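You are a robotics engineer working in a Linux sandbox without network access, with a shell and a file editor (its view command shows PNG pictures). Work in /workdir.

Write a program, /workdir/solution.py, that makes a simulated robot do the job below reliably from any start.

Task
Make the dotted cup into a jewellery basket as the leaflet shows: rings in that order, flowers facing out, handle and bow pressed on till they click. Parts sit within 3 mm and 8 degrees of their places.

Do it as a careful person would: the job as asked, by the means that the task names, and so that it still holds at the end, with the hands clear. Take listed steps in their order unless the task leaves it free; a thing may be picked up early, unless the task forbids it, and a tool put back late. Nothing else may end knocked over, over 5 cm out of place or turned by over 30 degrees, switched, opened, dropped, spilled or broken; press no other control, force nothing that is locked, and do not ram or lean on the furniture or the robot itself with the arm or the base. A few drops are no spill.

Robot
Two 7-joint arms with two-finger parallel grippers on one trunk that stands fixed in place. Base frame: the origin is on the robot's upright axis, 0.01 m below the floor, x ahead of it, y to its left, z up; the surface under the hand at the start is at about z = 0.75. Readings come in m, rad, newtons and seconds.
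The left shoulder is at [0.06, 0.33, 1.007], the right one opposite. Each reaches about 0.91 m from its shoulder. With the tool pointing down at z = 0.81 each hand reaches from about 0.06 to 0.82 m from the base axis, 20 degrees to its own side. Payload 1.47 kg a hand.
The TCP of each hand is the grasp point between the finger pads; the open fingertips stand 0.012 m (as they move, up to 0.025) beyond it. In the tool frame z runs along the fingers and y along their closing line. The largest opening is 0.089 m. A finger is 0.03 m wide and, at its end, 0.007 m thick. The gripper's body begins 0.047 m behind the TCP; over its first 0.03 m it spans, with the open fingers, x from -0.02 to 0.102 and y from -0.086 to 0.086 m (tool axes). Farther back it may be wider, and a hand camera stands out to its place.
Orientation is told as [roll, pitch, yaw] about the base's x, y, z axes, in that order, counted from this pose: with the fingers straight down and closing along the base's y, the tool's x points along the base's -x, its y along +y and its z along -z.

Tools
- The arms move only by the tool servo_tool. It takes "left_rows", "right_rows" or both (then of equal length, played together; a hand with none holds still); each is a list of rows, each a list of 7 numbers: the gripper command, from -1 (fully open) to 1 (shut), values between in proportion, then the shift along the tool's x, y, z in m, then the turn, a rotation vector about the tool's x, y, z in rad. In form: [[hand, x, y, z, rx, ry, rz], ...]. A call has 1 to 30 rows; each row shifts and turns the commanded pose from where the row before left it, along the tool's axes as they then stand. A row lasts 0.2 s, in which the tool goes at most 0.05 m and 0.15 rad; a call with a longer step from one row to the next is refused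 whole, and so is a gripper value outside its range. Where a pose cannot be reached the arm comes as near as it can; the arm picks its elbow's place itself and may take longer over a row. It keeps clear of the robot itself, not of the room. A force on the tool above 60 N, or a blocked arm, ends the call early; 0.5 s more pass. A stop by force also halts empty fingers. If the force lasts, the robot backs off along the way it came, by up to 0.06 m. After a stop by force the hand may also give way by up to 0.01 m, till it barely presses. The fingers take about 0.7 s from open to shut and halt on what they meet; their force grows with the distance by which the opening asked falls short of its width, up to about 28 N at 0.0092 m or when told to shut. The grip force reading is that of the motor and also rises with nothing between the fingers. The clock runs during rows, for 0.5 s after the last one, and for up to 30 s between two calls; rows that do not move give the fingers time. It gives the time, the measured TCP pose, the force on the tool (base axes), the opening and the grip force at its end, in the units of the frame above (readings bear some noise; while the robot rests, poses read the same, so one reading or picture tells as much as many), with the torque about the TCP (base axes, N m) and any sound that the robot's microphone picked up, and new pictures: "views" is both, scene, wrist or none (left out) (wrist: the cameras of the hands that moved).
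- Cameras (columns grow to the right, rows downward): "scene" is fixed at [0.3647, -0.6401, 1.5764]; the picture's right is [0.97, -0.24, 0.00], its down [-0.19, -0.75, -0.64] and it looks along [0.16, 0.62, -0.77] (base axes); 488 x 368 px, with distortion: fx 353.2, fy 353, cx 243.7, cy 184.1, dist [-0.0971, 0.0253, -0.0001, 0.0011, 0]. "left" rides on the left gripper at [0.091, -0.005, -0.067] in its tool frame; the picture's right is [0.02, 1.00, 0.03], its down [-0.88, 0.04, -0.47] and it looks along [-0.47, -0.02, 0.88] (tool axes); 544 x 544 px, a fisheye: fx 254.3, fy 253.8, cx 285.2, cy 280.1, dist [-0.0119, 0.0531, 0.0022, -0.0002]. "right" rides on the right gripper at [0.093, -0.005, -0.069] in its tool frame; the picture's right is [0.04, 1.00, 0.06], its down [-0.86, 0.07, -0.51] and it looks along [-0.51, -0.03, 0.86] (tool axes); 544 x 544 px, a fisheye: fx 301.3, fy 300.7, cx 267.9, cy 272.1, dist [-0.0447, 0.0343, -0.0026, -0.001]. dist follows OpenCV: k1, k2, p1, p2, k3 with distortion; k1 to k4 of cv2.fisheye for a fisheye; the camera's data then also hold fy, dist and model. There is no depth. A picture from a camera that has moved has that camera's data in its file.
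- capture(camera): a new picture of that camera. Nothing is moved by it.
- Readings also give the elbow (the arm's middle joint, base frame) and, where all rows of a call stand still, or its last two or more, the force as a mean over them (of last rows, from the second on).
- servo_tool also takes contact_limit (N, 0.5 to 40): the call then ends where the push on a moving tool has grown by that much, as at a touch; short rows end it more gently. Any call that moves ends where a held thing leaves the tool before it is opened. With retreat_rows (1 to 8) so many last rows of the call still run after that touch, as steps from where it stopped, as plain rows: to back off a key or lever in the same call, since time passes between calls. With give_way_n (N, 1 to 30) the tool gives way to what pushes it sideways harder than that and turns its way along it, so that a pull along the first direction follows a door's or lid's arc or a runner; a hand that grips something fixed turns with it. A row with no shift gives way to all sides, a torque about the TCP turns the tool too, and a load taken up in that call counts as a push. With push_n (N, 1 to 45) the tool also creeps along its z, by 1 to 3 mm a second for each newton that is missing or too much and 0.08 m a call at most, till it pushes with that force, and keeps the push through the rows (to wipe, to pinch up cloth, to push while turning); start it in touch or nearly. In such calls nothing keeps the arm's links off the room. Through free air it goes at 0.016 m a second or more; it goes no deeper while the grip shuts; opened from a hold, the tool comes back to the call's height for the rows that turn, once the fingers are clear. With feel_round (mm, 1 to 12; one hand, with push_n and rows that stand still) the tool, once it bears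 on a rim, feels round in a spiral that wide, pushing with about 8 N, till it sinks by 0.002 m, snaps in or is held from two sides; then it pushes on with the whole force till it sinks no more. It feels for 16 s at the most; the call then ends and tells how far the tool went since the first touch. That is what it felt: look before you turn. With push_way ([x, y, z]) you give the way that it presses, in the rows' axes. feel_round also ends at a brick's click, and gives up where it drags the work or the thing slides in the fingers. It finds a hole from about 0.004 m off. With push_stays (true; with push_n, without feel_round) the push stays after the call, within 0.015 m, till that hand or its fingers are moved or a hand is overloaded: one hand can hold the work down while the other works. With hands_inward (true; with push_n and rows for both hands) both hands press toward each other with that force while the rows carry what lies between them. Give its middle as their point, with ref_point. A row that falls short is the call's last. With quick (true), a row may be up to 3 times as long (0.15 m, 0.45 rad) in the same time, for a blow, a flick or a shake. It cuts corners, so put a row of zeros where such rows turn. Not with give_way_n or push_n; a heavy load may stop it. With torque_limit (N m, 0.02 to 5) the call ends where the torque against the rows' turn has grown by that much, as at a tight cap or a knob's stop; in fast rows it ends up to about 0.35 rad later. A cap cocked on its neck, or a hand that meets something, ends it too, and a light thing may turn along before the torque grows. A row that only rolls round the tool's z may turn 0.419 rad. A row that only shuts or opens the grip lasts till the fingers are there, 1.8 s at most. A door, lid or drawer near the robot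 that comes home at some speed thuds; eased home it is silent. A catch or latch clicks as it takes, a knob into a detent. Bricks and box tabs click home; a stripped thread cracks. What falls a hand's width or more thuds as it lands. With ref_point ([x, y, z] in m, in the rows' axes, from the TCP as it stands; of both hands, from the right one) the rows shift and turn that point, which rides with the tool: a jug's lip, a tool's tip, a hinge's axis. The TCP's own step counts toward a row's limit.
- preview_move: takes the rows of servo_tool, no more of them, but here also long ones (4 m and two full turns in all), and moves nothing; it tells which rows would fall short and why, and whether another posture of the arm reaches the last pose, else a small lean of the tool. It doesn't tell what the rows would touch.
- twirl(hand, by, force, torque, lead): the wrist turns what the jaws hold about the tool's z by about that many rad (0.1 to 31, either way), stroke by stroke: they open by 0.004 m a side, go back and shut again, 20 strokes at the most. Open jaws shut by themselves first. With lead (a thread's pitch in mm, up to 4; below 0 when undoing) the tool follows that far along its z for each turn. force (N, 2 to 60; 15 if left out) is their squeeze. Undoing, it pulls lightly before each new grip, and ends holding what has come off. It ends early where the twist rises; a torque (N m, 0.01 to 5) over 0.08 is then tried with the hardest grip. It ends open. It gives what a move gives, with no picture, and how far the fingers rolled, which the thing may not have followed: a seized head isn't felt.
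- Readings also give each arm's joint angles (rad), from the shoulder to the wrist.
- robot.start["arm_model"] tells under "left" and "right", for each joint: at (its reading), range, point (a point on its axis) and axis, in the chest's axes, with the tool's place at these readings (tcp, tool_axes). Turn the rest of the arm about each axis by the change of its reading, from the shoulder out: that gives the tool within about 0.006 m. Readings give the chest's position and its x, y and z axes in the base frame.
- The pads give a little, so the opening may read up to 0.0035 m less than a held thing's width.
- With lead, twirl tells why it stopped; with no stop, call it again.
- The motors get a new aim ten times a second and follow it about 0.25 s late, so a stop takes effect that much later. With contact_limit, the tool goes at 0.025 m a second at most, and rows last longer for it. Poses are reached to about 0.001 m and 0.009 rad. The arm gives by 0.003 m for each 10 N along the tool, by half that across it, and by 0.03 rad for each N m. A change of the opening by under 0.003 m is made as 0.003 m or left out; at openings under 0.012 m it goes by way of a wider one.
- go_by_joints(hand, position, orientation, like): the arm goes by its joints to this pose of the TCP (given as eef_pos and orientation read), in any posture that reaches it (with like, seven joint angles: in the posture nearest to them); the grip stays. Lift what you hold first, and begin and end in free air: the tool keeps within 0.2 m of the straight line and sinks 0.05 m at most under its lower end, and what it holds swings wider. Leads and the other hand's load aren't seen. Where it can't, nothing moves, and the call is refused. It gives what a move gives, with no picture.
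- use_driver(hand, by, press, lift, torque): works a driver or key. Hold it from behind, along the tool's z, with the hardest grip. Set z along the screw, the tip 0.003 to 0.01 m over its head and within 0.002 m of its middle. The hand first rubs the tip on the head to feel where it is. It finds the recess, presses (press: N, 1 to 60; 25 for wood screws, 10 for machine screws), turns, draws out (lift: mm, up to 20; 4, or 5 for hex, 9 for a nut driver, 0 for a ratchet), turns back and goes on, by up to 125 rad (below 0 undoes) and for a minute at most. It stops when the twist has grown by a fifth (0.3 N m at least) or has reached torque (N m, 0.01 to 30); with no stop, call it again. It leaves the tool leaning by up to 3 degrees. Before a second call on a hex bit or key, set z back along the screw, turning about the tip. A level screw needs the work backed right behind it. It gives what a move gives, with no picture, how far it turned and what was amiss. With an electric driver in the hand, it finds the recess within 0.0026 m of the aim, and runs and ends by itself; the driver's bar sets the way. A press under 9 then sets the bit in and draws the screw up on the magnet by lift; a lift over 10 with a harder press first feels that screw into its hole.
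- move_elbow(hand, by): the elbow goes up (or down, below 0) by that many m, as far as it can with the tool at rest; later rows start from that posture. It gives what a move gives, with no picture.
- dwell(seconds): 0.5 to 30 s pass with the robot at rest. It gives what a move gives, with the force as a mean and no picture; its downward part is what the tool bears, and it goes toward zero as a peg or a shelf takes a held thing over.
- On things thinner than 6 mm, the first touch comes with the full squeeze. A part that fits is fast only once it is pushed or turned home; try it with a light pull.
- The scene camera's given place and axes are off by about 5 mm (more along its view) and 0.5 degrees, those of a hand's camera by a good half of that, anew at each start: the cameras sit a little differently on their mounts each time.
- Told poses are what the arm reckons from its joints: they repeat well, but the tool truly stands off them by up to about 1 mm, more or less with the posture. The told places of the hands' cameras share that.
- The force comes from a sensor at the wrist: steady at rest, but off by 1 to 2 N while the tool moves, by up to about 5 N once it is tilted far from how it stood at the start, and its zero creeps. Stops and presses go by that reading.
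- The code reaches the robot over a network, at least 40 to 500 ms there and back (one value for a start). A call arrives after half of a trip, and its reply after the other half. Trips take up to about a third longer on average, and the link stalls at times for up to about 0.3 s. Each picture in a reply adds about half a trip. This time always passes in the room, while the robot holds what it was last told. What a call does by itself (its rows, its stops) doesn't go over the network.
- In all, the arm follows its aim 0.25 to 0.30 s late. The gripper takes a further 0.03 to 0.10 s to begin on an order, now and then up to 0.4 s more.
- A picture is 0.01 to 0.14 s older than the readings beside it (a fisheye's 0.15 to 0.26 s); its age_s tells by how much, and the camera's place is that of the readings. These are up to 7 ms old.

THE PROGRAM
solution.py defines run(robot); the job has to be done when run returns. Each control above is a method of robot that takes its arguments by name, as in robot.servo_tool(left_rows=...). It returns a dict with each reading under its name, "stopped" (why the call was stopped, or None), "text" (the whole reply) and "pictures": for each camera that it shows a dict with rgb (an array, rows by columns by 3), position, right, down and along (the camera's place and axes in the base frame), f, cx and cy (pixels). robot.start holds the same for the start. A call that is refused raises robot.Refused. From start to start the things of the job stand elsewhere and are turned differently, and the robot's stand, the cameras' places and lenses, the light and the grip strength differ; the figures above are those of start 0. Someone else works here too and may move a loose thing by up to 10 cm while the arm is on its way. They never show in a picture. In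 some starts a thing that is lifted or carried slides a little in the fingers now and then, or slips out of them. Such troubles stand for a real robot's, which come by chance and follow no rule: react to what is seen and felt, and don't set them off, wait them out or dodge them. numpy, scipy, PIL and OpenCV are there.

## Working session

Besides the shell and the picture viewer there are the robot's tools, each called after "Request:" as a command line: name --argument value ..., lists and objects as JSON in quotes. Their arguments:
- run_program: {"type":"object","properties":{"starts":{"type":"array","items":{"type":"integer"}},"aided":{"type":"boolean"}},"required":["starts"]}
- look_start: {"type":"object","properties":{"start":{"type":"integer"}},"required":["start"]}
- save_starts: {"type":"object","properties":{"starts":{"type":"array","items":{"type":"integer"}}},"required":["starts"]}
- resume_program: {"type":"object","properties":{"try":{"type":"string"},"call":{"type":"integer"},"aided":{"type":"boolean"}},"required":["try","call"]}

Start 0 reads:
time: 0.0
left_eef_pos: [0.4445, 0.129, 1.0283]
left_orientation: [0.0, 0.0, 0.0]
left_force: [0.0, 0.0, 0.0]
left_moment: [0.0, 0.0, 0.0]
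left_gripper_width: 0.0888
left_finger_force: 0.0
left_joint angles: [0.663, -0.154, -0.169, 2.028, -0.026, 1.265, -2.637]
left_elbow: [0.0699, 0.333, 1.3042]
right_eef_pos: [0.3998, -0.2331, 1.0425]
right_orientation: [0.0, 0.0, 0.002]
right_force: [0.0, 0.0, 0.0]
right_moment: [0.0, 0.0, 0.0]
right_gripper_width: 0.0888
right_finger_force: 0.0
right_joint angles: [1.119, -0.571, -0.653, 2.225, -0.34, 1.398, -2.536]
right_elbow: [0.0351, -0.455, 1.2761]
chest position: [-0.0002, 0.0, 1.007]
chest axes: [[1.0, 0.0003, 0.0], [-0.0003, 1.0, 0.0], [0.0, 0.0, 1.0]]
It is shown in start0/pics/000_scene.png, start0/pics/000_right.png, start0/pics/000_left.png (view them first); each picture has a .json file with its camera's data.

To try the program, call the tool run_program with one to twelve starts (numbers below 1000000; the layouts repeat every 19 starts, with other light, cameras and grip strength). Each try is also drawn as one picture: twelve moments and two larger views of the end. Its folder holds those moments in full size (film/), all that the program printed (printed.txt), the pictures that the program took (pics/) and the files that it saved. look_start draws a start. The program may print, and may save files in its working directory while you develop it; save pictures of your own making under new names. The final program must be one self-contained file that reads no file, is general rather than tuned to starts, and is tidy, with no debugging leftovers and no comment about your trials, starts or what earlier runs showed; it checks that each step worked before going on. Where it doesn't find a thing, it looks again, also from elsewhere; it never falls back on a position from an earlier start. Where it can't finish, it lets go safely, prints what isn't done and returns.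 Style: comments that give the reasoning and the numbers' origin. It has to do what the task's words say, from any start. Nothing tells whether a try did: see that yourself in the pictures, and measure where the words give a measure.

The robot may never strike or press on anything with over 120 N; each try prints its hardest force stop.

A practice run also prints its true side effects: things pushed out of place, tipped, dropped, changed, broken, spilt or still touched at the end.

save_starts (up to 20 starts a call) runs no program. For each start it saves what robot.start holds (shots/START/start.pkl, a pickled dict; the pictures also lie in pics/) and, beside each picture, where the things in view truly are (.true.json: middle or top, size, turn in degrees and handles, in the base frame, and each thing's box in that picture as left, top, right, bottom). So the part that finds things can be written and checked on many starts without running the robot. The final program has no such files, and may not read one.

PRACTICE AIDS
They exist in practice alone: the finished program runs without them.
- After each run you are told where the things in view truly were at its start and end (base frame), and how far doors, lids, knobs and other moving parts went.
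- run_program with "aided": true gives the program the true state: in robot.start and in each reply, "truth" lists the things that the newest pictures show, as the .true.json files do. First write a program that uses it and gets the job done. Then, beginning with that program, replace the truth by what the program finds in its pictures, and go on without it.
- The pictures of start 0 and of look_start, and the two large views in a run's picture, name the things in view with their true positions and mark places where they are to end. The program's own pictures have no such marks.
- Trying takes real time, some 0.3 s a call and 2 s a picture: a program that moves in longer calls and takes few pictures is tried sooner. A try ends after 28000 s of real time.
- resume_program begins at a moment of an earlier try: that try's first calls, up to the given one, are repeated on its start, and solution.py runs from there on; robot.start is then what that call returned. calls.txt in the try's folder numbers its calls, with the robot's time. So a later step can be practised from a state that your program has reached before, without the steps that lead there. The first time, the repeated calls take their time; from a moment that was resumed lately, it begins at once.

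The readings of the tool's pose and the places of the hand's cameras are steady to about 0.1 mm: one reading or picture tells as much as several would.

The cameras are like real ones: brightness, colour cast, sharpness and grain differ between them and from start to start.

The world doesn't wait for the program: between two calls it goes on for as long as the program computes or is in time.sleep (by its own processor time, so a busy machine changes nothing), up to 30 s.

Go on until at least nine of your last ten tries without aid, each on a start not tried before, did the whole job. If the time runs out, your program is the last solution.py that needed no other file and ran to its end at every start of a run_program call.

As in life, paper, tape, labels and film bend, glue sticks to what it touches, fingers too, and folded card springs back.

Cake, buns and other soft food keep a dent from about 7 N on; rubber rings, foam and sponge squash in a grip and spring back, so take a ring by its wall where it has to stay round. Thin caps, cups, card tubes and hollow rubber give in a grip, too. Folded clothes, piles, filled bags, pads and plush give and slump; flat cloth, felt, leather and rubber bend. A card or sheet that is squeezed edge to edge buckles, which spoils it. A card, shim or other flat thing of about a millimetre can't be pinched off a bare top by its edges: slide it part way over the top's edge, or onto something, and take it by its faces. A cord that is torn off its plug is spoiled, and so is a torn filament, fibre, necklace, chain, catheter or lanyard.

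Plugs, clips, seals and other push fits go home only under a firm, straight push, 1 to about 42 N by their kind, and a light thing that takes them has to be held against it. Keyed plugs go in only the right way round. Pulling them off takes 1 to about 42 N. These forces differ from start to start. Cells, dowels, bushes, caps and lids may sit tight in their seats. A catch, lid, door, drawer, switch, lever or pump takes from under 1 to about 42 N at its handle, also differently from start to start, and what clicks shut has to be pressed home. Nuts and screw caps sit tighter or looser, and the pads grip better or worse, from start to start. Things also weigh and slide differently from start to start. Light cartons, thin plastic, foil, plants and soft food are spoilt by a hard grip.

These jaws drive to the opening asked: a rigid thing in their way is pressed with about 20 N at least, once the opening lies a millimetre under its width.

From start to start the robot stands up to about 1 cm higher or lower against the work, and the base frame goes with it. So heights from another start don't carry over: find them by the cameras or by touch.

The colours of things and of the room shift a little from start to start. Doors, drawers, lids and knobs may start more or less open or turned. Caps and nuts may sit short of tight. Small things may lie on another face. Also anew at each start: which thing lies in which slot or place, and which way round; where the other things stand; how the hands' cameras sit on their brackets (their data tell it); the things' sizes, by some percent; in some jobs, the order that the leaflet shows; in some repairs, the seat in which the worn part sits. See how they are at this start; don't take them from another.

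```bash
cd /workdir && ls -laR . | head -50 && cat start0/pics/*.json; nproc; free -g; python3 -c "import cv2, scipy, numpy; print(cv2.__version__, scipy.__version__, numpy.__version__)"; pip list 2>/dev/null
```

```text
.:
total 16
drwxr-xr-x  4 agent agent 4096 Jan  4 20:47 .
drwxr-xr-x 22 root  root  4096 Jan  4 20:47 ..
drwxr-xr-x  2 agent agent 4096 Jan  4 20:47 pics
drwxr-xr-x  3 agent agent 4096 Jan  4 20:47 start0

./pics:
total 8
drwxr-xr-x 2 agent agent 4096 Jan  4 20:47 .
drwxr-xr-x 4 agent agent 4096 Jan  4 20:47 ..

./start0:
total 12
drwxr-xr-x 3 agent agent 4096 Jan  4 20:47 .
drwxr-xr-x 4 agent agent 4096 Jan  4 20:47 ..
drwxr-xr-x 2 agent agent 4096 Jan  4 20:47 pics

./start0/pics:
total 1200
drwxr-xr-x 2 agent agent   4096 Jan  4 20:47 .
drwxr-xr-x 3 agent agent   4096 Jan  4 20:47 ..
-rw-r--r-- 1 agent agent    276 Jan  1  1970 000_left.json
-rw-r--r-- 1 agent agent 438696 Jan  1  1970 000_left.png
-rw-r--r-- 1 agent agent    276 Jan  1  1970 000_right.json
-rw-r--r-- 1 agent agent 460409 Jan  1  1970 000_right.png
-rw-r--r-- 1 agent agent    278 Jan  1  1970 000_scene.json
-rw-r--r-- 1 agent agent 300868 Jan  1  1970 000_scene.png
{"position": [0.352, 0.1233, 1.0957], "right": [-0.0221, 0.9992, -0.0336], "down": [0.8846, 0.0352, 0.4651], "along": [0.4659, -0.0194, -0.8846], "f": 254.3, "cx": 285.2, "cy": 280.1, "fy": 253.8, "dist": [-0.0119, 0.0531, 0.0022, -0.0002], "model": "fisheye", "age_s": 0.215}{"position": [0.3075, -0.2396, 1.111], "right": [-0.0434, 0.9971, -0.0628], "down": [0.8568, 0.0696, 0.511], "along": [0.5139, -0.0317, -0.8572], "f": 301.3, "cx": 267.9, "cy": 272.1, "fy": 300.7, "dist": [-0.0447, 0.0343, -0.0026, -0.001], "model": "fisheye", "age_s": 0.254}{"position": [0.3647, -0.6401, 1.5764], "right": [0.9697, -0.2443, 0.0], "down":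 [-0.1881, -0.7468, -0.6379], "along": [0.1558, 0.6185, -0.7702], "f": 353.2, "cx": 243.7, "cy": 184.1, "fy": 353.0, "dist": [-0.0971, 0.0253, -0.0001, 0.0011, 0], "model": "radial", "age_s": 0.102}2
               total        used        free      shared  buff/cache   available
Mem:               3           0           3           0           0           3
Swap:              0           0           0
4.12.0 1.16.1 2.3.5
```

View /workdir/start0/pics/000_scene.png

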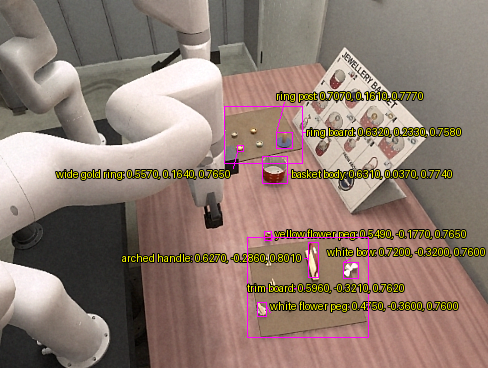

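View /workdir/start0/pics/000_right.png

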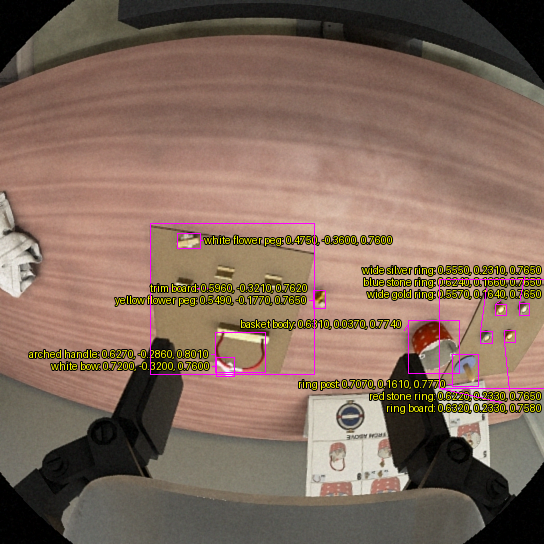

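View /workdir/start0/pics/000_left.png

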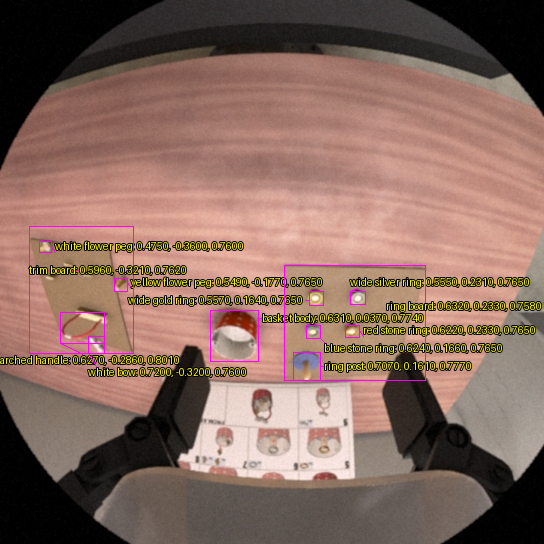

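Request:
save_starts --starts '[0,1,2,3,4,5,6,7,8,9,10,11,12,13,14,15,16,17,18,19]'

```text
shots/0: start.pkl, pics/000_scene.true.json, pics/000_right.true.json, pics/000_left.true.json
shots/1: start.pkl, pics/000_scene.true.json, pics/000_right.true.json, pics/000_left.true.json
shots/2: start.pkl, pics/000_scene.true.json, pics/000_right.true.json, pics/000_left.true.json
shots/3: start.pkl, pics/000_scene.true.json, pics/000_right.true.json, pics/000_left.true.json
shots/4: start.pkl, pics/000_scene.true.json, pics/000_right.true.json, pics/000_left.true.json
shots/5: start.pkl, pics/000_scene.true.json, pics/000_right.true.json, pics/000_left.true.json
shots/6: start.pkl, pics/000_scene.true.json, pics/000_right.true.json, pics/000_left.true.json
shots/7: start.pkl, pics/000_scene.true.json, pics/000_right.true.json, pics/000_left.true.json
shots/8: start.pkl, pics/000_scene.true.json, pics/000_right.true.json, pics/000_left.true.json
shots/9: start.pkl, pics/000_scene.true.json, pics/000_right.true.json, pics/000_left.true.json
shots/10: start.pkl, pics/000_scene.true.json, pics/000_right.true.json, pics/000_left.true.json
shots/11: start.pkl, pics/000_scene.true.json, pics/000_right.true.json, pics/000_left.true.json
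shots/12: start.pkl, pics/000_scene.true.json, pics/000_right.true.json, pics/000_left.true.json
shots/13: start.pkl, pics/000_scene.true.json, pics/000_right.true.json, pics/000_left.true.json
shots/14: start.pkl, pics/000_scene.true.json, pics/000_right.true.json, pics/000_left.true.json
shots/15: start.pkl, pics/000_scene.true.json, pics/000_right.true.json, pics/000_left.true.json
shots/16: start.pkl, pics/000_scene.true.json, pics/000_right.true.json, pics/000_left.true.json
shots/17: start.pkl, pics/000_scene.true.json, pics/000_right.true.json, pics/000_left.true.json
shots/18: start.pkl, pics/000_scene.true.json, pics/000_right.true.json, pics/000_left.true.json
shots/19: start.pkl, pics/000_scene.true.json, pics/000_right.true.json, pics/000_left.true.json
```

```bash
cd /workdir && ls -la shots/0 shots/0/pics; for f in shots/0/pics/*.true.json; do echo $f; cat $f; echo; done; python3 -c "
import pickle
s=pickle.load(open('shots/0/start.pkl','rb'))
for k,v in s.items():
    if k!='pictures': print(k, ':', v)
for k,v in s['pictures'].items():
    print(k,{a:(b if a!='rgb' else b.shape) for a,b in v.items()})
"
```

```text
shots/0:
total 2280
drwxr-xr-x  3 agent agent    4096 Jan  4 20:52 .
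drwxr-xr-x 22 agent agent    4096 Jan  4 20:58 ..
drwxr-xr-x  2 agent agent    4096 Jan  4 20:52 pics
-rw-r--r--  1 agent agent 2319331 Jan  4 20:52 start.pkl

shots/0/pics:
total 1220
drwxr-xr-x 2 agent agent   4096 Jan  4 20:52 .
drwxr-xr-x 3 agent agent   4096 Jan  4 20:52 ..
-rw-r--r-- 1 agent agent    276 Jan  1  1970 000_left.json
-rw-r--r-- 1 agent agent 445944 Jan  1  1970 000_left.png
-rw-r--r-- 1 agent agent   2115 Jan  1  1970 000_left.true.json
-rw-r--r-- 1 agent agent    276 Jan  1  1970 000_right.json
-rw-r--r-- 1 agent agent 468711 Jan  1  1970 000_right.png
-rw-r--r-- 1 agent agent   2120 Jan  1  1970 000_right.true.json
-rw-r--r-- 1 agent agent    278 Jan  1  1970 000_scene.json
-rw-r--r-- 1 agent agent 297772 Jan  1  1970 000_scene.png
-rw-r--r-- 1 agent agent   2033 Jan  1  1970 000_scene.true.json
shots/0/pics/000_left.true.json
{"time_s": 0.0, "things": [{"name": "basket body", "centre": [0.631, 0.037, 0.774], "size": [0.075, 0.075, 0.049], "yaw": -88.0, "tilt": 0, "foot_top_z": [0.749, 0.798], "box": [210, 310, 258, 361]}, {"name": "ring post", "centre": [0.707, 0.161, 0.777], "size": [0.051, 0.051, 0.046], "yaw": -99.0, "tilt": 0, "foot_top_z": [0.754, 0.8], "box": [293, 352, 320, 380]}, {"name": "wide gold ring", "centre": [0.557, 0.164, 0.765], "size": [0.022, 0.022, 0.006], "yaw": -87.0, "tilt": 0, "foot_top_z": [0.762, 0.768], "box": [309, 291, 323, 305]}, {"name": "blue stone ring", "centre": [0.624, 0.166, 0.765], "size": [0.022, 0.022, 0.006], "yaw": 124.0, "tilt": 0, "foot_top_z": [0.762, 0.768], "box": [306, 325, 320, 338]}, {"name": "red stone ring", "centre": [0.622, 0.233, 0.765], "size": [0.022, 0.022, 0.006], "yaw": 159.0, "tilt": 0, "foot_top_z": [0.762, 0.768], "box": [345, 325, 359, 337]}, {"name": "wide silver ring", "centre": [0.555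, 0.231, 0.765], "size": [0.022, 0.022, 0.006], "yaw": 175.0, "tilt": 0, "foot_top_z": [0.762, 0.768], "box": [350, 291, 365, 304]}, {"name": "white flower peg", "centre": [0.475, -0.36, 0.76], "size": [0.021, 0.011, 0.031], "yaw": -165.0, "tilt": 90, "foot_top_z": [0.754, 0.765], "box": [39, 241, 51, 252]}, {"name": "yellow flower peg", "centre": [0.549, -0.177, 0.765], "size": [0.021, 0.011, 0.031], "yaw": -41.0, "tilt": 0, "foot_top_z": [0.749, 0.78], "box": [114, 278, 127, 291]}, {"name": "arched handle", "centre": [0.627, -0.286, 0.801], "size": [0.074, 0.005, 0.087], "yaw": -97.0, "tilt": 3, "foot_top_z": [0.757, 0.844], "box": [60, 312, 104, 343]}, {"name": "white bow", "centre": [0.72, -0.32, 0.76], "size": [0.044, 0.011, 0.022], "yaw": 27.0, "tilt": 90, "foot_top_z": [0.754, 0.765], "box": [88, 336, 104, 353]}, {"name": "ring board", "centre": [0.632, 0.233, 0.758], "size": [0.23, 0.25, 0.017], "yaw": -89.0, "tilt": 0, "foot_top_z": [0.749, 0.767], "box": [284, 265, 425, 380]}, {"name": "trim board", "centre": [0.596, -0.321, 0.762], "size": [0.23, 0.25, 0.026], "yaw": -97.0, "tilt": 0, "foot_top_z": [0.749, 0.775], "box": [29, 226, 133, 353]}]}
shots/0/pics/000_right.true.json
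{"time_s": 0.0, "things": [{"name": "basket body", "centre": [0.631, 0.037, 0.774], "size": [0.075, 0.075, 0.049], "yaw": -88.0, "tilt": 0, "foot_top_z": [0.749, 0.798], "box": [408, 320, 459, 373]}, {"name": "ring post", "centre": [0.707, 0.161, 0.777], "size": [0.051, 0.051, 0.046], "yaw": -99.0, "tilt": 0, "foot_top_z": [0.754, 0.8], "box": [452, 354, 478, 386]}, {"name": "wide gold ring", "centre": [0.557, 0.164, 0.765], "size": [0.022, 0.022, 0.006], "yaw": -87.0, "tilt": 0, "foot_top_z": [0.762, 0.768], "box": [495, 304, 506, 315]}, {"name": "blue stone ring", "centre": [0.624, 0.166, 0.765], "size": [0.022, 0.022, 0.006], "yaw": 124.0, "tilt": 0, "foot_top_z": [0.762, 0.768], "box": [480, 331, 492, 343]}, {"name": "red stone ring", "centre": [0.622, 0.233, 0.765], "size": [0.022, 0.022, 0.006], "yaw": 159.0, "tilt": 0, "foot_top_z": [0.762, 0.768], "box": [504, 330, 515, 342]}, {"name": "wide silver ring", "centre": [0.555, 0.231, 0.765], "size": [0.022, 0.022, 0.006], "yaw": 175.0, "tilt": 0, "foot_top_z": [0.762, 0.768], "box": [519, 303, 529, 315]}, {"name": "white flower peg", "centre": [0.475, -0.36, 0.76], "size": [0.021, 0.011, 0.031], "yaw": -165.0, "tilt": 90, "foot_top_z": [0.754, 0.765], "box": [177, 233, 200, 248]}, {"name": "yellow flower peg", "centre": [0.549, -0.177, 0.765], "size": [0.021, 0.011, 0.031], "yaw": -41.0, "tilt": 0, "foot_top_z": [0.749, 0.78], "box": [313, 290, 325, 308]}, {"name": "arched handle", "centre": [0.627, -0.286, 0.801], "size": [0.074, 0.005, 0.087], "yaw": -97.0, "tilt": 3, "foot_top_z": [0.757, 0.844], "box": [215, 332, 265, 372]}, {"name": "white bow", "centre": [0.72, -0.32, 0.76], "size": [0.044, 0.011, 0.022], "yaw": 27.0, "tilt": 90, "foot_top_z": [0.754, 0.765], "box": [216, 357, 234, 376]}, {"name": "ring board",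 "centre": [0.632, 0.233, 0.758], "size": [0.23, 0.25, 0.017], "yaw": -89.0, "tilt": 0, "foot_top_z": [0.749, 0.767], "box": [439, 279, 563, 388]}, {"name": "trim board", "centre": [0.596, -0.321, 0.762], "size": [0.23, 0.25, 0.026], "yaw": -97.0, "tilt": 0, "foot_top_z": [0.749, 0.775], "box": [150, 223, 314, 374]}]}
shots/0/pics/000_scene.true.json
{"time_s": 0.0, "things": [{"name": "basket body", "centre": [0.631, 0.037, 0.774], "size": [0.075, 0.075, 0.049], "yaw": -88.0, "tilt": 0, "foot_top_z": [0.749, 0.798], "box": [262, 156, 287, 183]}, {"name": "ring post", "centre": [0.707, 0.161, 0.777], "size": [0.051, 0.051, 0.046], "yaw": -99.0, "tilt": 0, "foot_top_z": [0.754, 0.8], "box": [276, 132, 292, 148]}, {"name": "wide gold ring", "centre": [0.557, 0.164, 0.765], "size": [0.022, 0.022, 0.006], "yaw": -87.0, "tilt": 0, "foot_top_z": [0.762, 0.768], "box": [237, 145, 243, 151]}, {"name": "blue stone ring", "centre": [0.624, 0.166, 0.765], "size": [0.022, 0.022, 0.006], "yaw": 124.0, "tilt": 0, "foot_top_z": [0.762, 0.768]}, {"name": "red stone ring", "centre": [0.622, 0.233, 0.765], "size": [0.022, 0.022, 0.006], "yaw": 159.0, "tilt": 0, "foot_top_z": [0.762, 0.768]}, {"name": "wide silver ring", "centre": [0.555, 0.231, 0.765], "size": [0.022, 0.022, 0.006], "yaw": 175.0, "tilt": 0, "foot_top_z": [0.762, 0.768]}, {"name": "white flower peg", "centre": [0.475, -0.36, 0.76], "size": [0.021, 0.011, 0.031], "yaw": -165.0, "tilt": 90, "foot_top_z": [0.754, 0.765], "box": [257, 302, 266, 316]}, {"name": "yellow flower peg", "centre": [0.549, -0.177, 0.765], "size": [0.021, 0.011, 0.031], "yaw": -41.0, "tilt": 0, "foot_top_z": [0.749, 0.78], "box": [264, 231, 271, 240]}, {"name": "arched handle", "centre": [0.627, -0.286, 0.801], "size": [0.074, 0.005, 0.087], "yaw": -97.0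, "tilt": 3, "foot_top_z": [0.757, 0.844], "box": [308, 242, 318, 277]}, {"name": "white bow", "centre": [0.72, -0.32, 0.76], "size": [0.044, 0.011, 0.022], "yaw": 27.0, "tilt": 90, "foot_top_z": [0.754, 0.765], "box": [343, 262, 358, 278]}, {"name": "ring board", "centre": [0.632, 0.233, 0.758], "size": [0.23, 0.25, 0.017], "yaw": -89.0, "tilt": 0, "foot_top_z": [0.749, 0.767], "box": [224, 106, 302, 163]}, {"name": "trim board", "centre": [0.596, -0.321, 0.762], "size": [0.23, 0.25, 0.026], "yaw": -97.0, "tilt": 0, "foot_top_z": [0.749, 0.775], "box": [247, 237, 368, 337]}]}
stopped : None
text : time: 0.0
left_eef_pos: [0.4445, 0.129, 1.0283]
left_orientation: [0.0, 0.0, 0.0]
left_force: [0.0, 0.0, 0.0]
left_moment: [0.0, 0.0, 0.0]
left_gripper_width: 0.0888
left_finger_force: 0.0
left_joint angles: [0.663, -0.154, -0.169, 2.028, -0.026, 1.265, -2.637]
left_elbow: [0.0699, 0.333, 1.3042]
right_eef_pos: [0.3998, -0.2331, 1.0425]
right_orientation: [0.0, 0.0, 0.002]
right_force: [0.0, 0.0, 0.0]
right_moment: [0.0, 0.0, 0.0]
right_gripper_width: 0.0888
right_finger_force: 0.0
right_joint angles: [1.119, -0.571, -0.653, 2.225, -0.34, 1.398, -2.536]
right_elbow: [0.0351, -0.455, 1.2761]
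chest position: [-0.0002, 0.0, 1.007]
chest axes: [[1.0, 0.0003, 0.0], [-0.0003, 1.0, 0.0], [0.0, 0.0, 1.0]]
time : 0.0
left_eef_pos : [0.4445, 0.129, 1.0283]
left_orientation : [0.0, 0.0, 0.0]
left_force : [0.0, 0.0, 0.0]
left_moment : [0.0, 0.0, 0.0]
left_gripper_width : 0.0888
left_finger_force : 0.0
left_joint angles : [0.663, -0.154, -0.169, 2.028, -0.026, 1.265, -2.637]
left_elbow : [0.0699, 0.333, 1.3042]
right_eef_pos : [0.3998, -0.2331, 1.0425]
right_orientation : [0.0, 0.0, 0.002]
right_force : [0.0, 0.0, 0.0]
right_moment : [0.0, 0.0, 0.0]
right_gripper_width : 0.0888
right_finger_force : 0.0
right_joint angles : [1.119, -0.571, -0.653, 2.225, -0.34, 1.398, -2.536]
right_elbow : [0.0351, -0.455, 1.2761]
chest position : [-0.0002, 0.0, 1.007]
chest axes : [[1.0, 0.0003, 0.0], [-0.0003, 1.0, 0.0], [0.0, 0.0, 1.0]]
arm_model : {'left': {'at': [0.66375, -0.15289, -0.16912, 2.0272, -0.02688, 1.26536, -2.63702], 'range': [[-3.05433, 3.05433], [-2.02458, 2.05949], [-3.05433, 3.05433], [-0.05236, 3.15905], [-3.05433, 3.05433], [-1.65806, 3.10669], [-3.05433, 3.05433]], 'point': [[0.06, 0.33, 0.0], [0.06, 0.33, 0.0], [0.0248, 0.3575, 0.2896], [0.0706, 0.333, 0.2975], [0.3779, 0.1656, 0.2683], [0.3779, 0.1656, 0.2683], [0.4444, 0.1288, 0.1713]], 'axis': [[0.0, 0.0, -1.0], [0.616, 0.7877, 0.0], [0.12, -0.0939, -0.9883], [0.4762, 0.879, -0.0256], [-0.8348, 0.4611, 0.3008], [0.4835, 0.8754, 0.0], [0.0, -0.0001, 1.0]], 'slides': [False, False, False, False, False, False, False], 'tcp': [0.4444, 0.1289, 0.0215], 'tool_axes': [[-1.0, 0.0, 0.0], [0.0, 1.0, 0.0001], [0.0, 0.0001, -1.0]]}, 'right': {'at': [1.11806, -0.57142, -0.6531, 2.22547, -0.34069, 1.39783, -2.53561], 'range': [[-3.05433, 3.05433], [-2.02458, 2.05949], [-3.05433, 3.05433], [-0.05236, 3.15905], [-3.05433, 3.05433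], [-1.65806, 3.10669], [-3.05433, 3.05433]], 'point': [[0.06, -0.33, 0.0], [0.06, -0.33, 0.0], [-0.0093, -0.4725, 0.2465], [0.0347, -0.4549, 0.269], [0.3369, -0.2766, 0.2822], [0.3369, -0.2766, 0.2822], [0.3995, -0.2333, 0.1853]], 'axis': [[0.0, 0.0, 1.0], [-0.8992, 0.4375, 0.0], [-0.2366, -0.4863, 0.8412], [-0.4905, 0.8071, 0.3286], [0.8094, 0.5617, -0.1715], [-0.5703, 0.8215, -0.0006], [0.0008, -0.0002, -1.0]], 'slides': [False, False, False, False, False, False, False], 'tcp': [0.3996, -0.2333, 0.0355], 'tool_axes': [[-1.0, -0.0008, -0.0008], [-0.0008, 1.0, -0.0002], [0.0008, -0.0002, -1.0]]}}
scene {'position': array([ 0.3647, -0.6401,  1.5764]), 'right': array([ 0.9697, -0.2443,  0.    ]), 'down': array([-0.1881, -0.7468, -0.6379]), 'along': array([ 0.1558,  0.6185, -0.7702]), 'f': 353.2, 'cx': 243.7, 'cy': 184.1, 'fy': 353.0, 'dist': array([-0.0971,  0.0253, -0.0001,  0.0011,  0.    ]), 'model': 'radial', 'age_s': 0.102, 'rgb': (368, 488, 3)}
right {'position': array([ 0.3075, -0.2396,  1.111 ]), 'right': array([-0.0434,  0.9971, -0.0628]), 'down': array([0.8568, 0.0696, 0.511 ]), 'along': array([ 0.5139, -0.0317, -0.8572]), 'f': 301.3, 'cx': 267.9, 'cy': 272.1, 'fy': 300.7, 'dist': array([-0.0447,  0.0343, -0.0026, -0.001 ]), 'model': 'fisheye', 'age_s': 0.254, 'rgb': (544, 544, 3)}
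left {'position': array([0.352 , 0.1233, 1.0957]), 'right': array([-0.0221,  0.9992, -0.0336]), 'down': array([0.8846, 0.0352, 0.4651]), 'along': array([ 0.4659, -0.0194, -0.8846]), 'f': 254.3, 'cx': 285.2, 'cy': 280.1, 'fy': 253.8, 'dist': array([-0.0119,  0.0531,  0.0022, -0.0002]), 'model': 'fisheye', 'age_s': 0.215, 'rgb': (544, 544, 3)}
```

```bash
cd /workdir && mkdir -p dev tmp && cat > dev/truths.py <<'E'
import json,glob,pickle,sys
for s in range(20):
    th={}
    for f in glob.glob(f'shots/{s}/pics/*.true.json'):
        for t in json.load(open(f))['things']: th[t['name']]=t
    st=pickle.load(open(f'shots/{s}/start.pkl','rb'))
    print('== start',s, st['left_eef_pos'], st['right_eef_pos'], [(k,v['f'],v['model']) for k,v in st['pictures'].items()], st['pictures']['scene']['position'])
    for n in sorted(th):
        t=th[n]; print('   ',n.ljust(20),t['centre'],t['size'],t['yaw'],t['tilt'],t['foot_top_z'],{k:v for k,v in t.items() if k not in('name','centre','size','yaw','tilt','foot_top_z','box')})
E
python3 dev/truths.py
```

```text
== start 0 [0.4445, 0.129, 1.0283] [0.3998, -0.2331, 1.0425] [('scene', 353.2, 'radial'), ('right', 301.3, 'fisheye'), ('left', 254.3, 'fisheye')] [ 0.3647 -0.6401  1.5764]
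    arched handle        [0.627, -0.286, 0.801] [0.074, 0.005, 0.087] -97.0 3 [0.757, 0.844] {}
    basket body          [0.631, 0.037, 0.774] [0.075, 0.075, 0.049] -88.0 0 [0.749, 0.798] {}
    blue stone ring      [0.624, 0.166, 0.765] [0.022, 0.022, 0.006] 124.0 0 [0.762, 0.768] {}
    red stone ring       [0.622, 0.233, 0.765] [0.022, 0.022, 0.006] 159.0 0 [0.762, 0.768] {}
    ring board           [0.632, 0.233, 0.758] [0.23, 0.25, 0.017] -89.0 0 [0.749, 0.767] {}
    ring post            [0.707, 0.161, 0.777] [0.051, 0.051, 0.046] -99.0 0 [0.754, 0.8] {}
    trim board           [0.596, -0.321, 0.762] [0.23, 0.25, 0.026] -97.0 0 [0.749, 0.775] {}
    white bow            [0.72, -0.32, 0.76] [0.044, 0.011, 0.022] 27.0 90 [0.754, 0.765] {}
    white flower peg     [0.475, -0.36, 0.76] [0.021, 0.011, 0.031] -165.0 90 [0.754, 0.765] {}
    wide gold ring       [0.557, 0.164, 0.765] [0.022, 0.022, 0.006] -87.0 0 [0.762, 0.768] {}
    wide silver ring     [0.555, 0.231, 0.765] [0.022, 0.022, 0.006] 175.0 0 [0.762, 0.768] {}
    yellow flower peg    [0.549, -0.177, 0.765] [0.021, 0.011, 0.031] -41.0 0 [0.749, 0.78] {}
== start 1 [0.3491, 0.6072, 0.9986] [0.4136, -0.2086, 1.0642] [('scene', 455.6, 'radial'), ('right', 276.1, 'fisheye'), ('left', 280.1, 'fisheye')] [0.3607 0.7291 1.6563]
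    arched handle        [0.694, -0.249, 0.782] [0.072, 0.005, 0.086] -96.0 3 [0.739, 0.825] {}
    basket body          [0.668, 0.041, 0.756] [0.074, 0.074, 0.048] -78.0 0 [0.732, 0.78] {}
    blue stone ring      [0.686, 0.252, 0.747] [0.021, 0.021, 0.006] -91.0 0 [0.744, 0.75] {}
    red stone ring       [0.602, 0.211, 0.747] [0.021, 0.021, 0.006] -42.0 0 [0.744, 0.75] {}
    ring post            [0.757, 0.155, 0.759] [0.051, 0.051, 0.045] -100.0 0 [0.737, 0.782] {}
    trim board           [0.664, -0.284, 0.745] [0.227, 0.246, 0.026] -96.0 0 [0.732, 0.757] {}
    white bow            [0.734, -0.153, 0.737] [0.043, 0.01, 0.022] 147.0 90 [0.732, 0.742] {}
    white flower peg     [0.519, -0.257, 0.747] [0.021, 0.011, 0.03] 39.0 0 [0.732, 0.762] {}
    wide gold ring       [0.624, 0.274, 0.747] [0.021, 0.021, 0.006] -115.0 0 [0.744, 0.75] {}
    wide silver ring     [0.664, 0.189, 0.747] [0.021, 0.021, 0.006] 151.0 0 [0.744, 0.75] {}
    yellow flower peg    [0.586, -0.236, 0.742] [0.021, 0.011, 0.03] -117.0 90 [0.737, 0.748] {}
== start 2 [0.4899, 0.0873, 1.0315] [0.4089, -0.2168, 1.0563] [('scene', 461.0, 'radial'), ('right', 272.8, 'fisheye'), ('left', 288.3, 'fisheye')] [0.5038 0.5901 1.4064]
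    arched handle        [0.664, -0.267, 0.786] [0.077, 0.005, 0.091] -112.0 3 [0.741, 0.831] {}
    basket body          [0.689, -0.093, 0.758] [0.078, 0.078, 0.051] -87.0 0 [0.733, 0.784] {}
    blue stone ring      [0.634, 0.157, 0.749] [0.023, 0.023, 0.006] -80.0 0 [0.746, 0.752] {}
    red stone ring       [0.695, 0.079, 0.749] [0.023, 0.023, 0.006] 132.0 0 [0.746, 0.752] {}
    ring board           [0.713, 0.148, 0.742] [0.24, 0.26, 0.018] -97.0 0 [0.733, 0.751] {}
    ring post            [0.755, 0.164, 0.762] [0.054, 0.054, 0.048] 15.0 0 [0.738, 0.786] {}
    trim board           [0.624, -0.293, 0.746] [0.24, 0.26, 0.027] -112.0 0 [0.733, 0.76] {}
    white bow            [0.671, -0.338, 0.743] [0.046, 0.011, 0.023] 166.0 90 [0.738, 0.749] {}
    white flower peg     [0.512, -0.332, 0.743] [0.022, 0.012, 0.032] 125.0 90 [0.738, 0.749] {}
    wide gold ring       [0.703, 0.149, 0.749] [0.023, 0.023, 0.006] -80.0 0 [0.746, 0.752] {}
    wide silver ring     [0.625, 0.088, 0.749] [0.023, 0.023, 0.006] 138.0 0 [0.746, 0.752] {}
    yellow flower peg    [0.599, -0.365, 0.743] [0.022, 0.012, 0.032] -126.0 90 [0.738, 0.749] {}
== start 3 [0.4618, 0.0262, 1.0822] [0.3759, -0.3795, 1.0683] [('scene', 408.4, 'radial'), ('right', 291.7, 'fisheye'), ('left', 256.0, 'fisheye')] [0.5001 0.4735 1.3925]
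    arched handle        [0.631, -0.52, 0.79] [0.082, 0.005, 0.096] -110.0 3 [0.742, 0.838] {}
    basket body          [0.717, -0.238, 0.761] [0.083, 0.083, 0.054] -97.0 0 [0.733, 0.788] {}
    blue stone ring      [0.706, -0.016, 0.75] [0.024, 0.024, 0.006] 86.0 0 [0.747, 0.754] {}
    red stone ring       [0.65, 0.073, 0.75] [0.024, 0.024, 0.006] 119.0 0 [0.747, 0.754] {}
    ring board           [0.733, 0.054, 0.743] [0.255, 0.277, 0.019] -103.0 0 [0.733, 0.753] {}
    ring post            [0.794, -0.046, 0.764] [0.057, 0.057, 0.051] 109.0 0 [0.739, 0.79] {}
    trim board           [0.588, -0.549, 0.748] [0.255, 0.277, 0.029] -110.0 0 [0.733, 0.762] {}
    white bow            [0.51, -0.561, 0.745] [0.049, 0.012, 0.025] -99.0 90 [0.739, 0.75] {}
    white flower peg     [0.441, -0.481, 0.75] [0.023, 0.012, 0.034] 130.0 0 [0.733, 0.767] {}
    wide gold ring       [0.722, 0.056, 0.75] [0.024, 0.024, 0.006] 70.0 0 [0.747, 0.754] {}
    wide silver ring     [0.633, 0.0, 0.75] [0.024, 0.024, 0.006] 138.0 0 [0.747, 0.754] {}
    yellow flower peg    [0.606, -0.504, 0.745] [0.023, 0.012, 0.034] 54.0 90 [0.739, 0.751] {}
== start 4 [0.4239, 0.1843, 1.0466] [0.4262, -0.1813, 1.0599] [('scene', 442.2, 'radial'), ('right', 282.5, 'fisheye'), ('left', 272.5, 'fisheye')] [0.2441 0.71   1.9172]
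    arched handle        [0.62, -0.263, 0.806] [0.083, 0.005, 0.098] -109.0 3 [0.757, 0.855] {}
    basket body          [0.712, -0.04, 0.776] [0.084, 0.084, 0.055] -84.0 0 [0.749, 0.804] {}
    blue stone ring      [0.7, 0.22, 0.766] [0.024, 0.024, 0.006] 91.0 0 [0.763, 0.769] {}
    red stone ring       [0.599, 0.18, 0.766] [0.024, 0.024, 0.006] -51.0 0 [0.763, 0.769] {}
    ring board           [0.708, 0.215, 0.758] [0.26, 0.281, 0.019] -114.0 0 [0.749, 0.768] {}
    ring post            [0.688, 0.332, 0.78] [0.058, 0.058, 0.052] -58.0 0 [0.754, 0.806] {}
    trim board           [0.578, -0.294, 0.763] [0.26, 0.281, 0.029] -109.0 0 [0.749, 0.778] {}
    white bow            [0.572, -0.239, 0.76] [0.05, 0.012, 0.025] 27.0 90 [0.754, 0.766] {}
    white flower peg     [0.427, -0.299, 0.76] [0.024, 0.013, 0.035] 2.0 90 [0.754, 0.767] {}
    wide gold ring       [0.629, 0.25, 0.766] [0.024, 0.024, 0.006] -105.0 0 [0.763, 0.769] {}
    wide silver ring     [0.668, 0.15, 0.766] [0.024, 0.024, 0.006] 160.0 0 [0.763, 0.769] {}
    yellow flower peg    [0.581, -0.403, 0.76] [0.024, 0.013, 0.035] -62.0 90 [0.754, 0.767] {}
== start 5 [0.3173, 0.6371, 1.0321] [0.3842, -0.0729, 1.0642] [('scene', 407.6, 'radial'), ('right', 281.5, 'fisheye'), ('left', 258.4, 'fisheye')] [ 0.3083 -0.6712  1.384 ]
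    arched handle        [0.703, -0.161, 0.784] [0.077, 0.005, 0.091] -103.0 3 [0.739, 0.83] {}
    basket body          [0.685, 0.124, 0.757] [0.078, 0.078, 0.051] -96.0 0 [0.731, 0.782] {}
    blue stone ring      [0.627, 0.262, 0.747] [0.023, 0.023, 0.006] 107.0 0 [0.744, 0.75] {}
    red stone ring       [0.697, 0.267, 0.747] [0.023, 0.023, 0.006] -19.0 0 [0.744, 0.75] {}
    ring post            [0.812, 0.378, 0.76] [0.054, 0.054, 0.048] 45.0 0 [0.736, 0.784] {}
    white bow            [0.627, -0.292, 0.742] [0.046, 0.011, 0.023] 165.0 90 [0.736, 0.747] {}
    white flower peg     [0.513, -0.19, 0.747] [0.022, 0.012, 0.032] 16.0 0 [0.731, 0.763] {}
    wide gold ring       [0.692, 0.336, 0.747] [0.023, 0.023, 0.006] 91.0 0 [0.744, 0.75] {}
    wide silver ring     [0.622, 0.331, 0.747] [0.023, 0.023, 0.006] 176.0 0 [0.744, 0.75] {}
    yellow flower peg    [0.81, -0.132, 0.742] [0.022, 0.012, 0.032] 49.0 90 [0.736, 0.748] {}
== start 6 [0.3261, 0.6292, 1.0959] [0.4642, -0.1903, 0.9894] [('scene', 356.3, 'radial'), ('right', 268.9, 'fisheye'), ('left', 290.3, 'fisheye')] [ 0.5221 -0.5058  1.6608]
    arched handle        [0.786, -0.172, 0.791] [0.073, 0.005, 0.086] -112.0 3 [0.748, 0.834] {}
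    basket body          [0.713, 0.106, 0.765] [0.074, 0.074, 0.048] -53.0 0 [0.741, 0.789] {}
    blue stone ring      [0.646, 0.361, 0.756] [0.021, 0.021, 0.006] -50.0 0 [0.753, 0.759] {}
    red stone ring       [0.66, 0.296, 0.756] [0.021, 0.021, 0.006] 169.0 0 [0.753, 0.759] {}
    ring post            [0.733, 0.307, 0.768] [0.051, 0.051, 0.045] -95.0 0 [0.746, 0.791] {}
    trim board           [0.747, -0.198, 0.754] [0.227, 0.246, 0.026] -112.0 0 [0.741, 0.766] {}
    white bow            [0.704, -0.255, 0.751] [0.044, 0.01, 0.022] 82.0 90 [0.746, 0.756] {}
    white flower peg     [0.643, -0.296, 0.756] [0.021, 0.011, 0.03] 138.0 0 [0.741, 0.771] {}
    wide gold ring       [0.581, 0.347, 0.756] [0.021, 0.021, 0.006] -70.0 0 [0.753, 0.759] {}
    wide silver ring     [0.595, 0.282, 0.756] [0.021, 0.021, 0.006] -10.0 0 [0.753, 0.759] {}
    yellow flower peg    [0.707, -0.146, 0.751] [0.021, 0.011, 0.03] 102.0 90 [0.746, 0.757] {}
== start 7 [0.4313, 0.1675, 1.0308] [0.3742, -0.118, 1.0798] [('scene', 393.0, 'radial'), ('right', 274.7, 'fisheye'), ('left', 253.4, 'fisheye')] [ 0.3245 -0.558   1.5237]
    arched handle        [0.747, -0.189, 0.786] [0.074, 0.005, 0.087] -85.0 3 [0.742, 0.83] {}
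    basket body          [0.711, 0.067, 0.759] [0.075, 0.075, 0.049] -120.0 0 [0.735, 0.784] {}
    blue stone ring      [0.613, 0.228, 0.75] [0.022, 0.022, 0.006] -47.0 0 [0.747, 0.753] {}
    red stone ring       [0.678, 0.246, 0.75] [0.022, 0.022, 0.006] 161.0 0 [0.747, 0.753] {}
    ring board           [0.67, 0.313, 0.743] [0.232, 0.251, 0.017] -75.0 0 [0.735, 0.752] {}
    ring post            [0.754, 0.362, 0.763] [0.052, 0.052, 0.046] 77.0 0 [0.74, 0.786] {}
    white bow            [0.634, -0.139, 0.745] [0.044, 0.011, 0.022] 138.0 90 [0.74, 0.75] {}
    white flower peg     [0.581, -0.299, 0.75] [0.021, 0.011, 0.031] -47.0 0 [0.735, 0.766] {}
    wide gold ring       [0.661, 0.311, 0.75] [0.022, 0.022, 0.006] -81.0 0 [0.747, 0.753] {}
    wide silver ring     [0.596, 0.294, 0.75] [0.022, 0.022, 0.006] 8.0 0 [0.747, 0.753] {}
    yellow flower peg    [0.701, -0.169, 0.745] [0.021, 0.011, 0.031] -167.0 90 [0.74, 0.751] {}
== start 8 [0.4287, 0.1743, 1.0293] [0.4644, -0.2137, 1.0184] [('scene', 381.7, 'radial'), ('right', 285.6, 'fisheye'), ('left', 278.9, 'fisheye')] [ 0.3528 -0.1108  1.7924]
    arched handle        [0.673, -0.206, 0.789] [0.072, 0.005, 0.085] -67.0 4 [0.747, 0.832] {}
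    basket body          [0.645, 0.005, 0.763] [0.073, 0.073, 0.048] -104.0 0 [0.739, 0.787] {}
    blue stone ring      [0.531, 0.278, 0.754] [0.021, 0.021, 0.006] 97.0 0 [0.752, 0.757] {}
    red stone ring       [0.595, 0.211, 0.754] [0.021, 0.021, 0.006] -57.0 0 [0.752, 0.757] {}
    ring board           [0.606, 0.276, 0.748] [0.226, 0.244, 0.017] -91.0 0 [0.739, 0.756] {}
    ring post            [0.546, 0.388, 0.767] [0.05, 0.05, 0.045] -74.0 0 [0.744, 0.789] {}
    trim board           [0.664, -0.251, 0.752] [0.226, 0.244, 0.025] -67.0 0 [0.739, 0.765] {}
    white bow            [0.633, -0.358, 0.749] [0.043, 0.01, 0.022] -15.0 90 [0.744, 0.754] {}
    white flower peg     [0.519, -0.284, 0.745] [0.021, 0.011, 0.03] 133.0 90 [0.739, 0.75] {}
    wide gold ring       [0.529, 0.212, 0.754] [0.021, 0.021, 0.006] 85.0 0 [0.752, 0.757] {}
    wide silver ring     [0.596, 0.277, 0.754] [0.021, 0.021, 0.006] 175.0 0 [0.752, 0.757] {}
    yellow flower peg    [0.7, -0.169, 0.749] [0.021, 0.011, 0.03] -26.0 90 [0.744, 0.755] {}
== start 9 [0.4276, 0.1759, 1.0157] [0.3717, -0.1225, 1.0689] [('scene', 372.8, 'radial'), ('right', 261.5, 'fisheye'), ('left', 266.0, 'fisheye')] [ 0.4488 -0.7489  1.369 ]
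    arched handle        [0.634, -0.168, 0.783] [0.071, 0.004, 0.084] -73.0 4 [0.74, 0.825] {}
    basket body          [0.693, 0.028, 0.757] [0.072, 0.072, 0.047] -65.0 0 [0.733, 0.781] {}
    blue stone ring      [0.609, 0.231, 0.748] [0.021, 0.021, 0.006] 112.0 0 [0.745, 0.751] {}
    red stone ring       [0.542, 0.294, 0.748] [0.021, 0.021, 0.006] -54.0 0 [0.745, 0.751] {}
    ring board           [0.616, 0.297, 0.742] [0.223, 0.242, 0.017] -88.0 0 [0.733, 0.75] {}
    ring post            [0.703, 0.206, 0.76] [0.05, 0.05, 0.045] 102.0 0 [0.738, 0.782] {}
    trim board           [0.62, -0.211, 0.746] [0.223, 0.242, 0.025] -73.0 0 [0.733, 0.758] {}
    white bow            [0.661, -0.344, 0.738] [0.043, 0.01, 0.022] -49.0 90 [0.733, 0.743] {}
    white flower peg     [0.522, -0.214, 0.743] [0.02, 0.011, 0.03] -11.0 90 [0.738, 0.749] {}
    wide gold ring       [0.544, 0.229, 0.748] [0.021, 0.021, 0.006] -69.0 0 [0.745, 0.751] {}
    wide silver ring     [0.607, 0.296, 0.748] [0.021, 0.021, 0.006] -23.0 0 [0.745, 0.751] {}
    yellow flower peg    [0.657, -0.227, 0.743] [0.02, 0.011, 0.03] -71.0 90 [0.738, 0.749] {}
== start 10 [0.4683, 0.2567, 1.0156] [0.4406, -0.1409, 1.0644] [('scene', 391.6, 'radial'), ('right', 273.2, 'fisheye'), ('left', 262.7, 'fisheye')] [ 0.3223 -0.6438  1.3905]
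    arched handle        [0.748, -0.143, 0.791] [0.077, 0.005, 0.091] -91.0 3 [0.746, 0.837] {}
    basket body          [0.722, 0.083, 0.763] [0.079, 0.079, 0.051] -76.0 0 [0.738, 0.789] {}
    blue stone ring      [0.666, 0.199, 0.754] [0.023, 0.023, 0.006] -78.0 0 [0.751, 0.757] {}
    red stone ring       [0.742, 0.264, 0.754] [0.023, 0.023, 0.006] -44.0 0 [0.751, 0.757] {}
    ring board           [0.752, 0.264, 0.747] [0.242, 0.262, 0.018] -94.0 0 [0.738, 0.756] {}
    ring post            [0.839, 0.26, 0.767] [0.054, 0.054, 0.048] 60.0 0 [0.743, 0.791] {}
    trim board           [0.714, -0.182, 0.751] [0.242, 0.262, 0.027] -91.0 0 [0.738, 0.765] {}
    white bow            [0.738, -0.256, 0.748] [0.046, 0.011, 0.024] -15.0 90 [0.743, 0.754] {}
    white flower peg     [0.573, -0.278, 0.746] [0.022, 0.012, 0.032] -32.0 99 [0.735, 0.757] {}
    wide gold ring       [0.737, 0.194, 0.754] [0.023, 0.023, 0.006] 77.0 0 [0.751, 0.757] {}
    wide silver ring     [0.671, 0.269, 0.754] [0.023, 0.023, 0.006] -17.0 0 [0.751, 0.757] {}
    yellow flower peg    [0.666, -0.138, 0.748] [0.022, 0.012, 0.032] 163.0 90 [0.743, 0.754] {}
== start 11 [0.4273, 0.1779, 1.0683] [0.4455, -0.2616, 1.0037] [('scene', 417.5, 'radial'), ('right', 281.0, 'fisheye'), ('left', 278.5, 'fisheye')] [0.3862 0.579  1.5476]
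    arched handle        [0.677, -0.261, 0.797] [0.074, 0.005, 0.087] -111.0 3 [0.753, 0.841] {}
    basket body          [0.684, -0.013, 0.77] [0.075, 0.075, 0.049] -99.0 0 [0.746, 0.795] {}
    blue stone ring      [0.658, 0.254, 0.761] [0.022, 0.022, 0.006] -87.0 0 [0.758, 0.764] {}
    red stone ring       [0.572, 0.213, 0.761] [0.022, 0.022, 0.006] 125.0 0 [0.758, 0.764] {}
    ring board           [0.667, 0.251, 0.754] [0.232, 0.251, 0.017] -109.0 0 [0.746, 0.763] {}
    ring post            [0.677, 0.311, 0.774] [0.052, 0.052, 0.046] -134.0 0 [0.75, 0.797] {}
    trim board           [0.638, -0.288, 0.759] [0.232, 0.251, 0.026] -111.0 0 [0.746, 0.772] {}
    white bow            [0.615, -0.173, 0.756] [0.044, 0.011, 0.022] 7.0 90 [0.75, 0.761] {}
    white flower peg     [0.514, -0.332, 0.756] [0.021, 0.011, 0.031] 158.0 90 [0.75, 0.762] {}
    wide gold ring       [0.634, 0.19, 0.761] [0.022, 0.022, 0.006] -86.0 0 [0.758, 0.764] {}
    wide silver ring     [0.595, 0.279, 0.761] [0.022, 0.022, 0.006] -20.0 0 [0.758, 0.764] {}
    yellow flower peg    [0.614, -0.364, 0.756] [0.021, 0.011, 0.031] 74.0 90 [0.75, 0.762] {}
== start 12 [0.3914, 0.5549, 1.0614] [0.4497, -0.2926, 1.0471] [('scene', 448.0, 'radial'), ('right', 278.1, 'fisheye'), ('left', 255.4, 'fisheye')] [ 0.121  -0.858   1.0796]
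    arched handle        [0.607, -0.302, 0.788] [0.074, 0.005, 0.088] -93.0 3 [0.744, 0.832] {}
    basket body          [0.644, -0.107, 0.762] [0.076, 0.076, 0.049] -89.0 0 [0.737, 0.786] {}
    blue stone ring      [0.664, 0.107, 0.752] [0.022, 0.022, 0.006] -58.0 0 [0.749, 0.755] {}
    red stone ring       [0.676, 0.173, 0.752] [0.022, 0.022, 0.006] -31.0 0 [0.749, 0.755] {}
    ring post            [0.788, 0.164, 0.765] [0.052, 0.052, 0.046] 120.0 0 [0.742, 0.788] {}
    trim board           [0.579, -0.339, 0.75] [0.232, 0.252, 0.026] -93.0 0 [0.737, 0.763] {}
    white bow            [0.593, -0.244, 0.747] [0.045, 0.011, 0.023] -114.0 90 [0.742, 0.752] {}
    white flower peg     [0.419, -0.402, 0.752] [0.021, 0.011, 0.031] 59.0 0 [0.737, 0.768] {}
    wide gold ring       [0.609, 0.186, 0.752] [0.022, 0.022, 0.006] 79.0 0 [0.749, 0.755] {}
    wide silver ring     [0.597, 0.119, 0.752] [0.022, 0.022, 0.006] -25.0 0 [0.749, 0.755] {}
    yellow flower peg    [0.586, -0.424, 0.747] [0.021, 0.011, 0.031] -165.0 90 [0.742, 0.753] {}
== start 13 [0.4556, 0.1908, 1.0174] [0.5474, -0.2344, 0.9948] [('scene', 442.2, 'radial'), ('right', 270.5, 'fisheye'), ('left', 274.4, 'fisheye')] [0.1505 0.9835 2.1999]
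    arched handle        [0.661, -0.211, 0.791] [0.08, 0.005, 0.094] -93.0 3 [0.744, 0.838] {}
    basket body          [0.656, 0.042, 0.762] [0.081, 0.081, 0.053] -94.0 0 [0.736, 0.789] {}
    blue stone ring      [0.671, 0.187, 0.752] [0.023, 0.023, 0.006] 97.0 0 [0.749, 0.756] {}
    jewellery basket leaflet [0.911, -0.043, 0.868] [0.42, 0.193, 0.265] -97.0 0 [0.736, 1.001] {}
    red stone ring       [0.598, 0.184, 0.752] [0.023, 0.023, 0.006] 154.0 0 [0.749, 0.756] {}
    ring board           [0.679, 0.26, 0.745] [0.249, 0.27, 0.019] -88.0 0 [0.736, 0.755] {}
    ring post            [0.676, 0.342, 0.766] [0.056, 0.056, 0.05] -81.0 0 [0.741, 0.791] {}
    trim board           [0.63, -0.251, 0.75] [0.249, 0.27, 0.028] -93.0 0 [0.736, 0.764] {}
    white bow            [0.633, -0.25, 0.747] [0.048, 0.011, 0.024] -102.0 90 [0.741, 0.752] {}
    white flower peg     [0.47, -0.299, 0.752] [0.023, 0.012, 0.033] -139.0 0 [0.736, 0.769] {}
    wide gold ring       [0.669, 0.259, 0.752] [0.023, 0.023, 0.006] -77.0 0 [0.749, 0.756] {}
    wide silver ring     [0.596, 0.257, 0.752] [0.023, 0.023, 0.006] 176.0 0 [0.749, 0.756] {}
    yellow flower peg    [0.763, -0.182, 0.747] [0.023, 0.012, 0.033] 172.0 90 [0.741, 0.753] {}
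== start 14 [0.3424, 0.6143, 1.0189] [0.4513, -0.6668, 1.0078] [('scene', 446.6, 'radial'), ('right', 273.4, 'fisheye'), ('left', 288.0, 'fisheye')] [0.5032 0.6871 1.8112]
    arched handle        [0.709, -0.238, 0.786] [0.073, 0.005, 0.086] -89.0 3 [0.743, 0.829] {}
    basket body          [0.779, -0.019, 0.76] [0.074, 0.074, 0.049] -108.0 0 [0.735, 0.784] {}
    blue stone ring      [0.659, 0.237, 0.751] [0.022, 0.022, 0.006] -103.0 0 [0.748, 0.754] {}
    red stone ring       [0.744, 0.278, 0.751] [0.022, 0.022, 0.006] 109.0 0 [0.748, 0.754] {}
    ring post            [0.715, 0.346, 0.763] [0.051, 0.051, 0.046] -124.0 0 [0.74, 0.786] {}
    white bow            [0.782, -0.299, 0.745] [0.044, 0.01, 0.022] 51.0 90 [0.74, 0.751] {}
    white flower peg     [0.61, -0.136, 0.751] [0.021, 0.011, 0.03] 155.0 0 [0.735, 0.766] {}Traceback (most recent call last):
  File "/workdir/dev/truths.py", line 9, in <module>
    t=th[n]; print('   ',n.ljust(20),t['centre'],t['size'],t['yaw'],t['tilt'],t['foot_top_z'],{k:v for k,v in t.items() if k not in('name','centre','size','yaw','tilt','foot_top_z','box')})
                                                 ~^^^^^^^^
KeyError: 'size'
```

```bash
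cd /workdir && python3 -c "
from PIL import Image
for g in range(2):
    W=Image.new('RGB',(488*3,368*4))
    for i in range(10):
        W.paste(Image.open(f'shots/{g*10+i}/pics/000_scene.png'),((i%3)*488,(i//3)*368))
    W.save(f'tmp/scene{g}.png')
"
```

```text
(no output)
```

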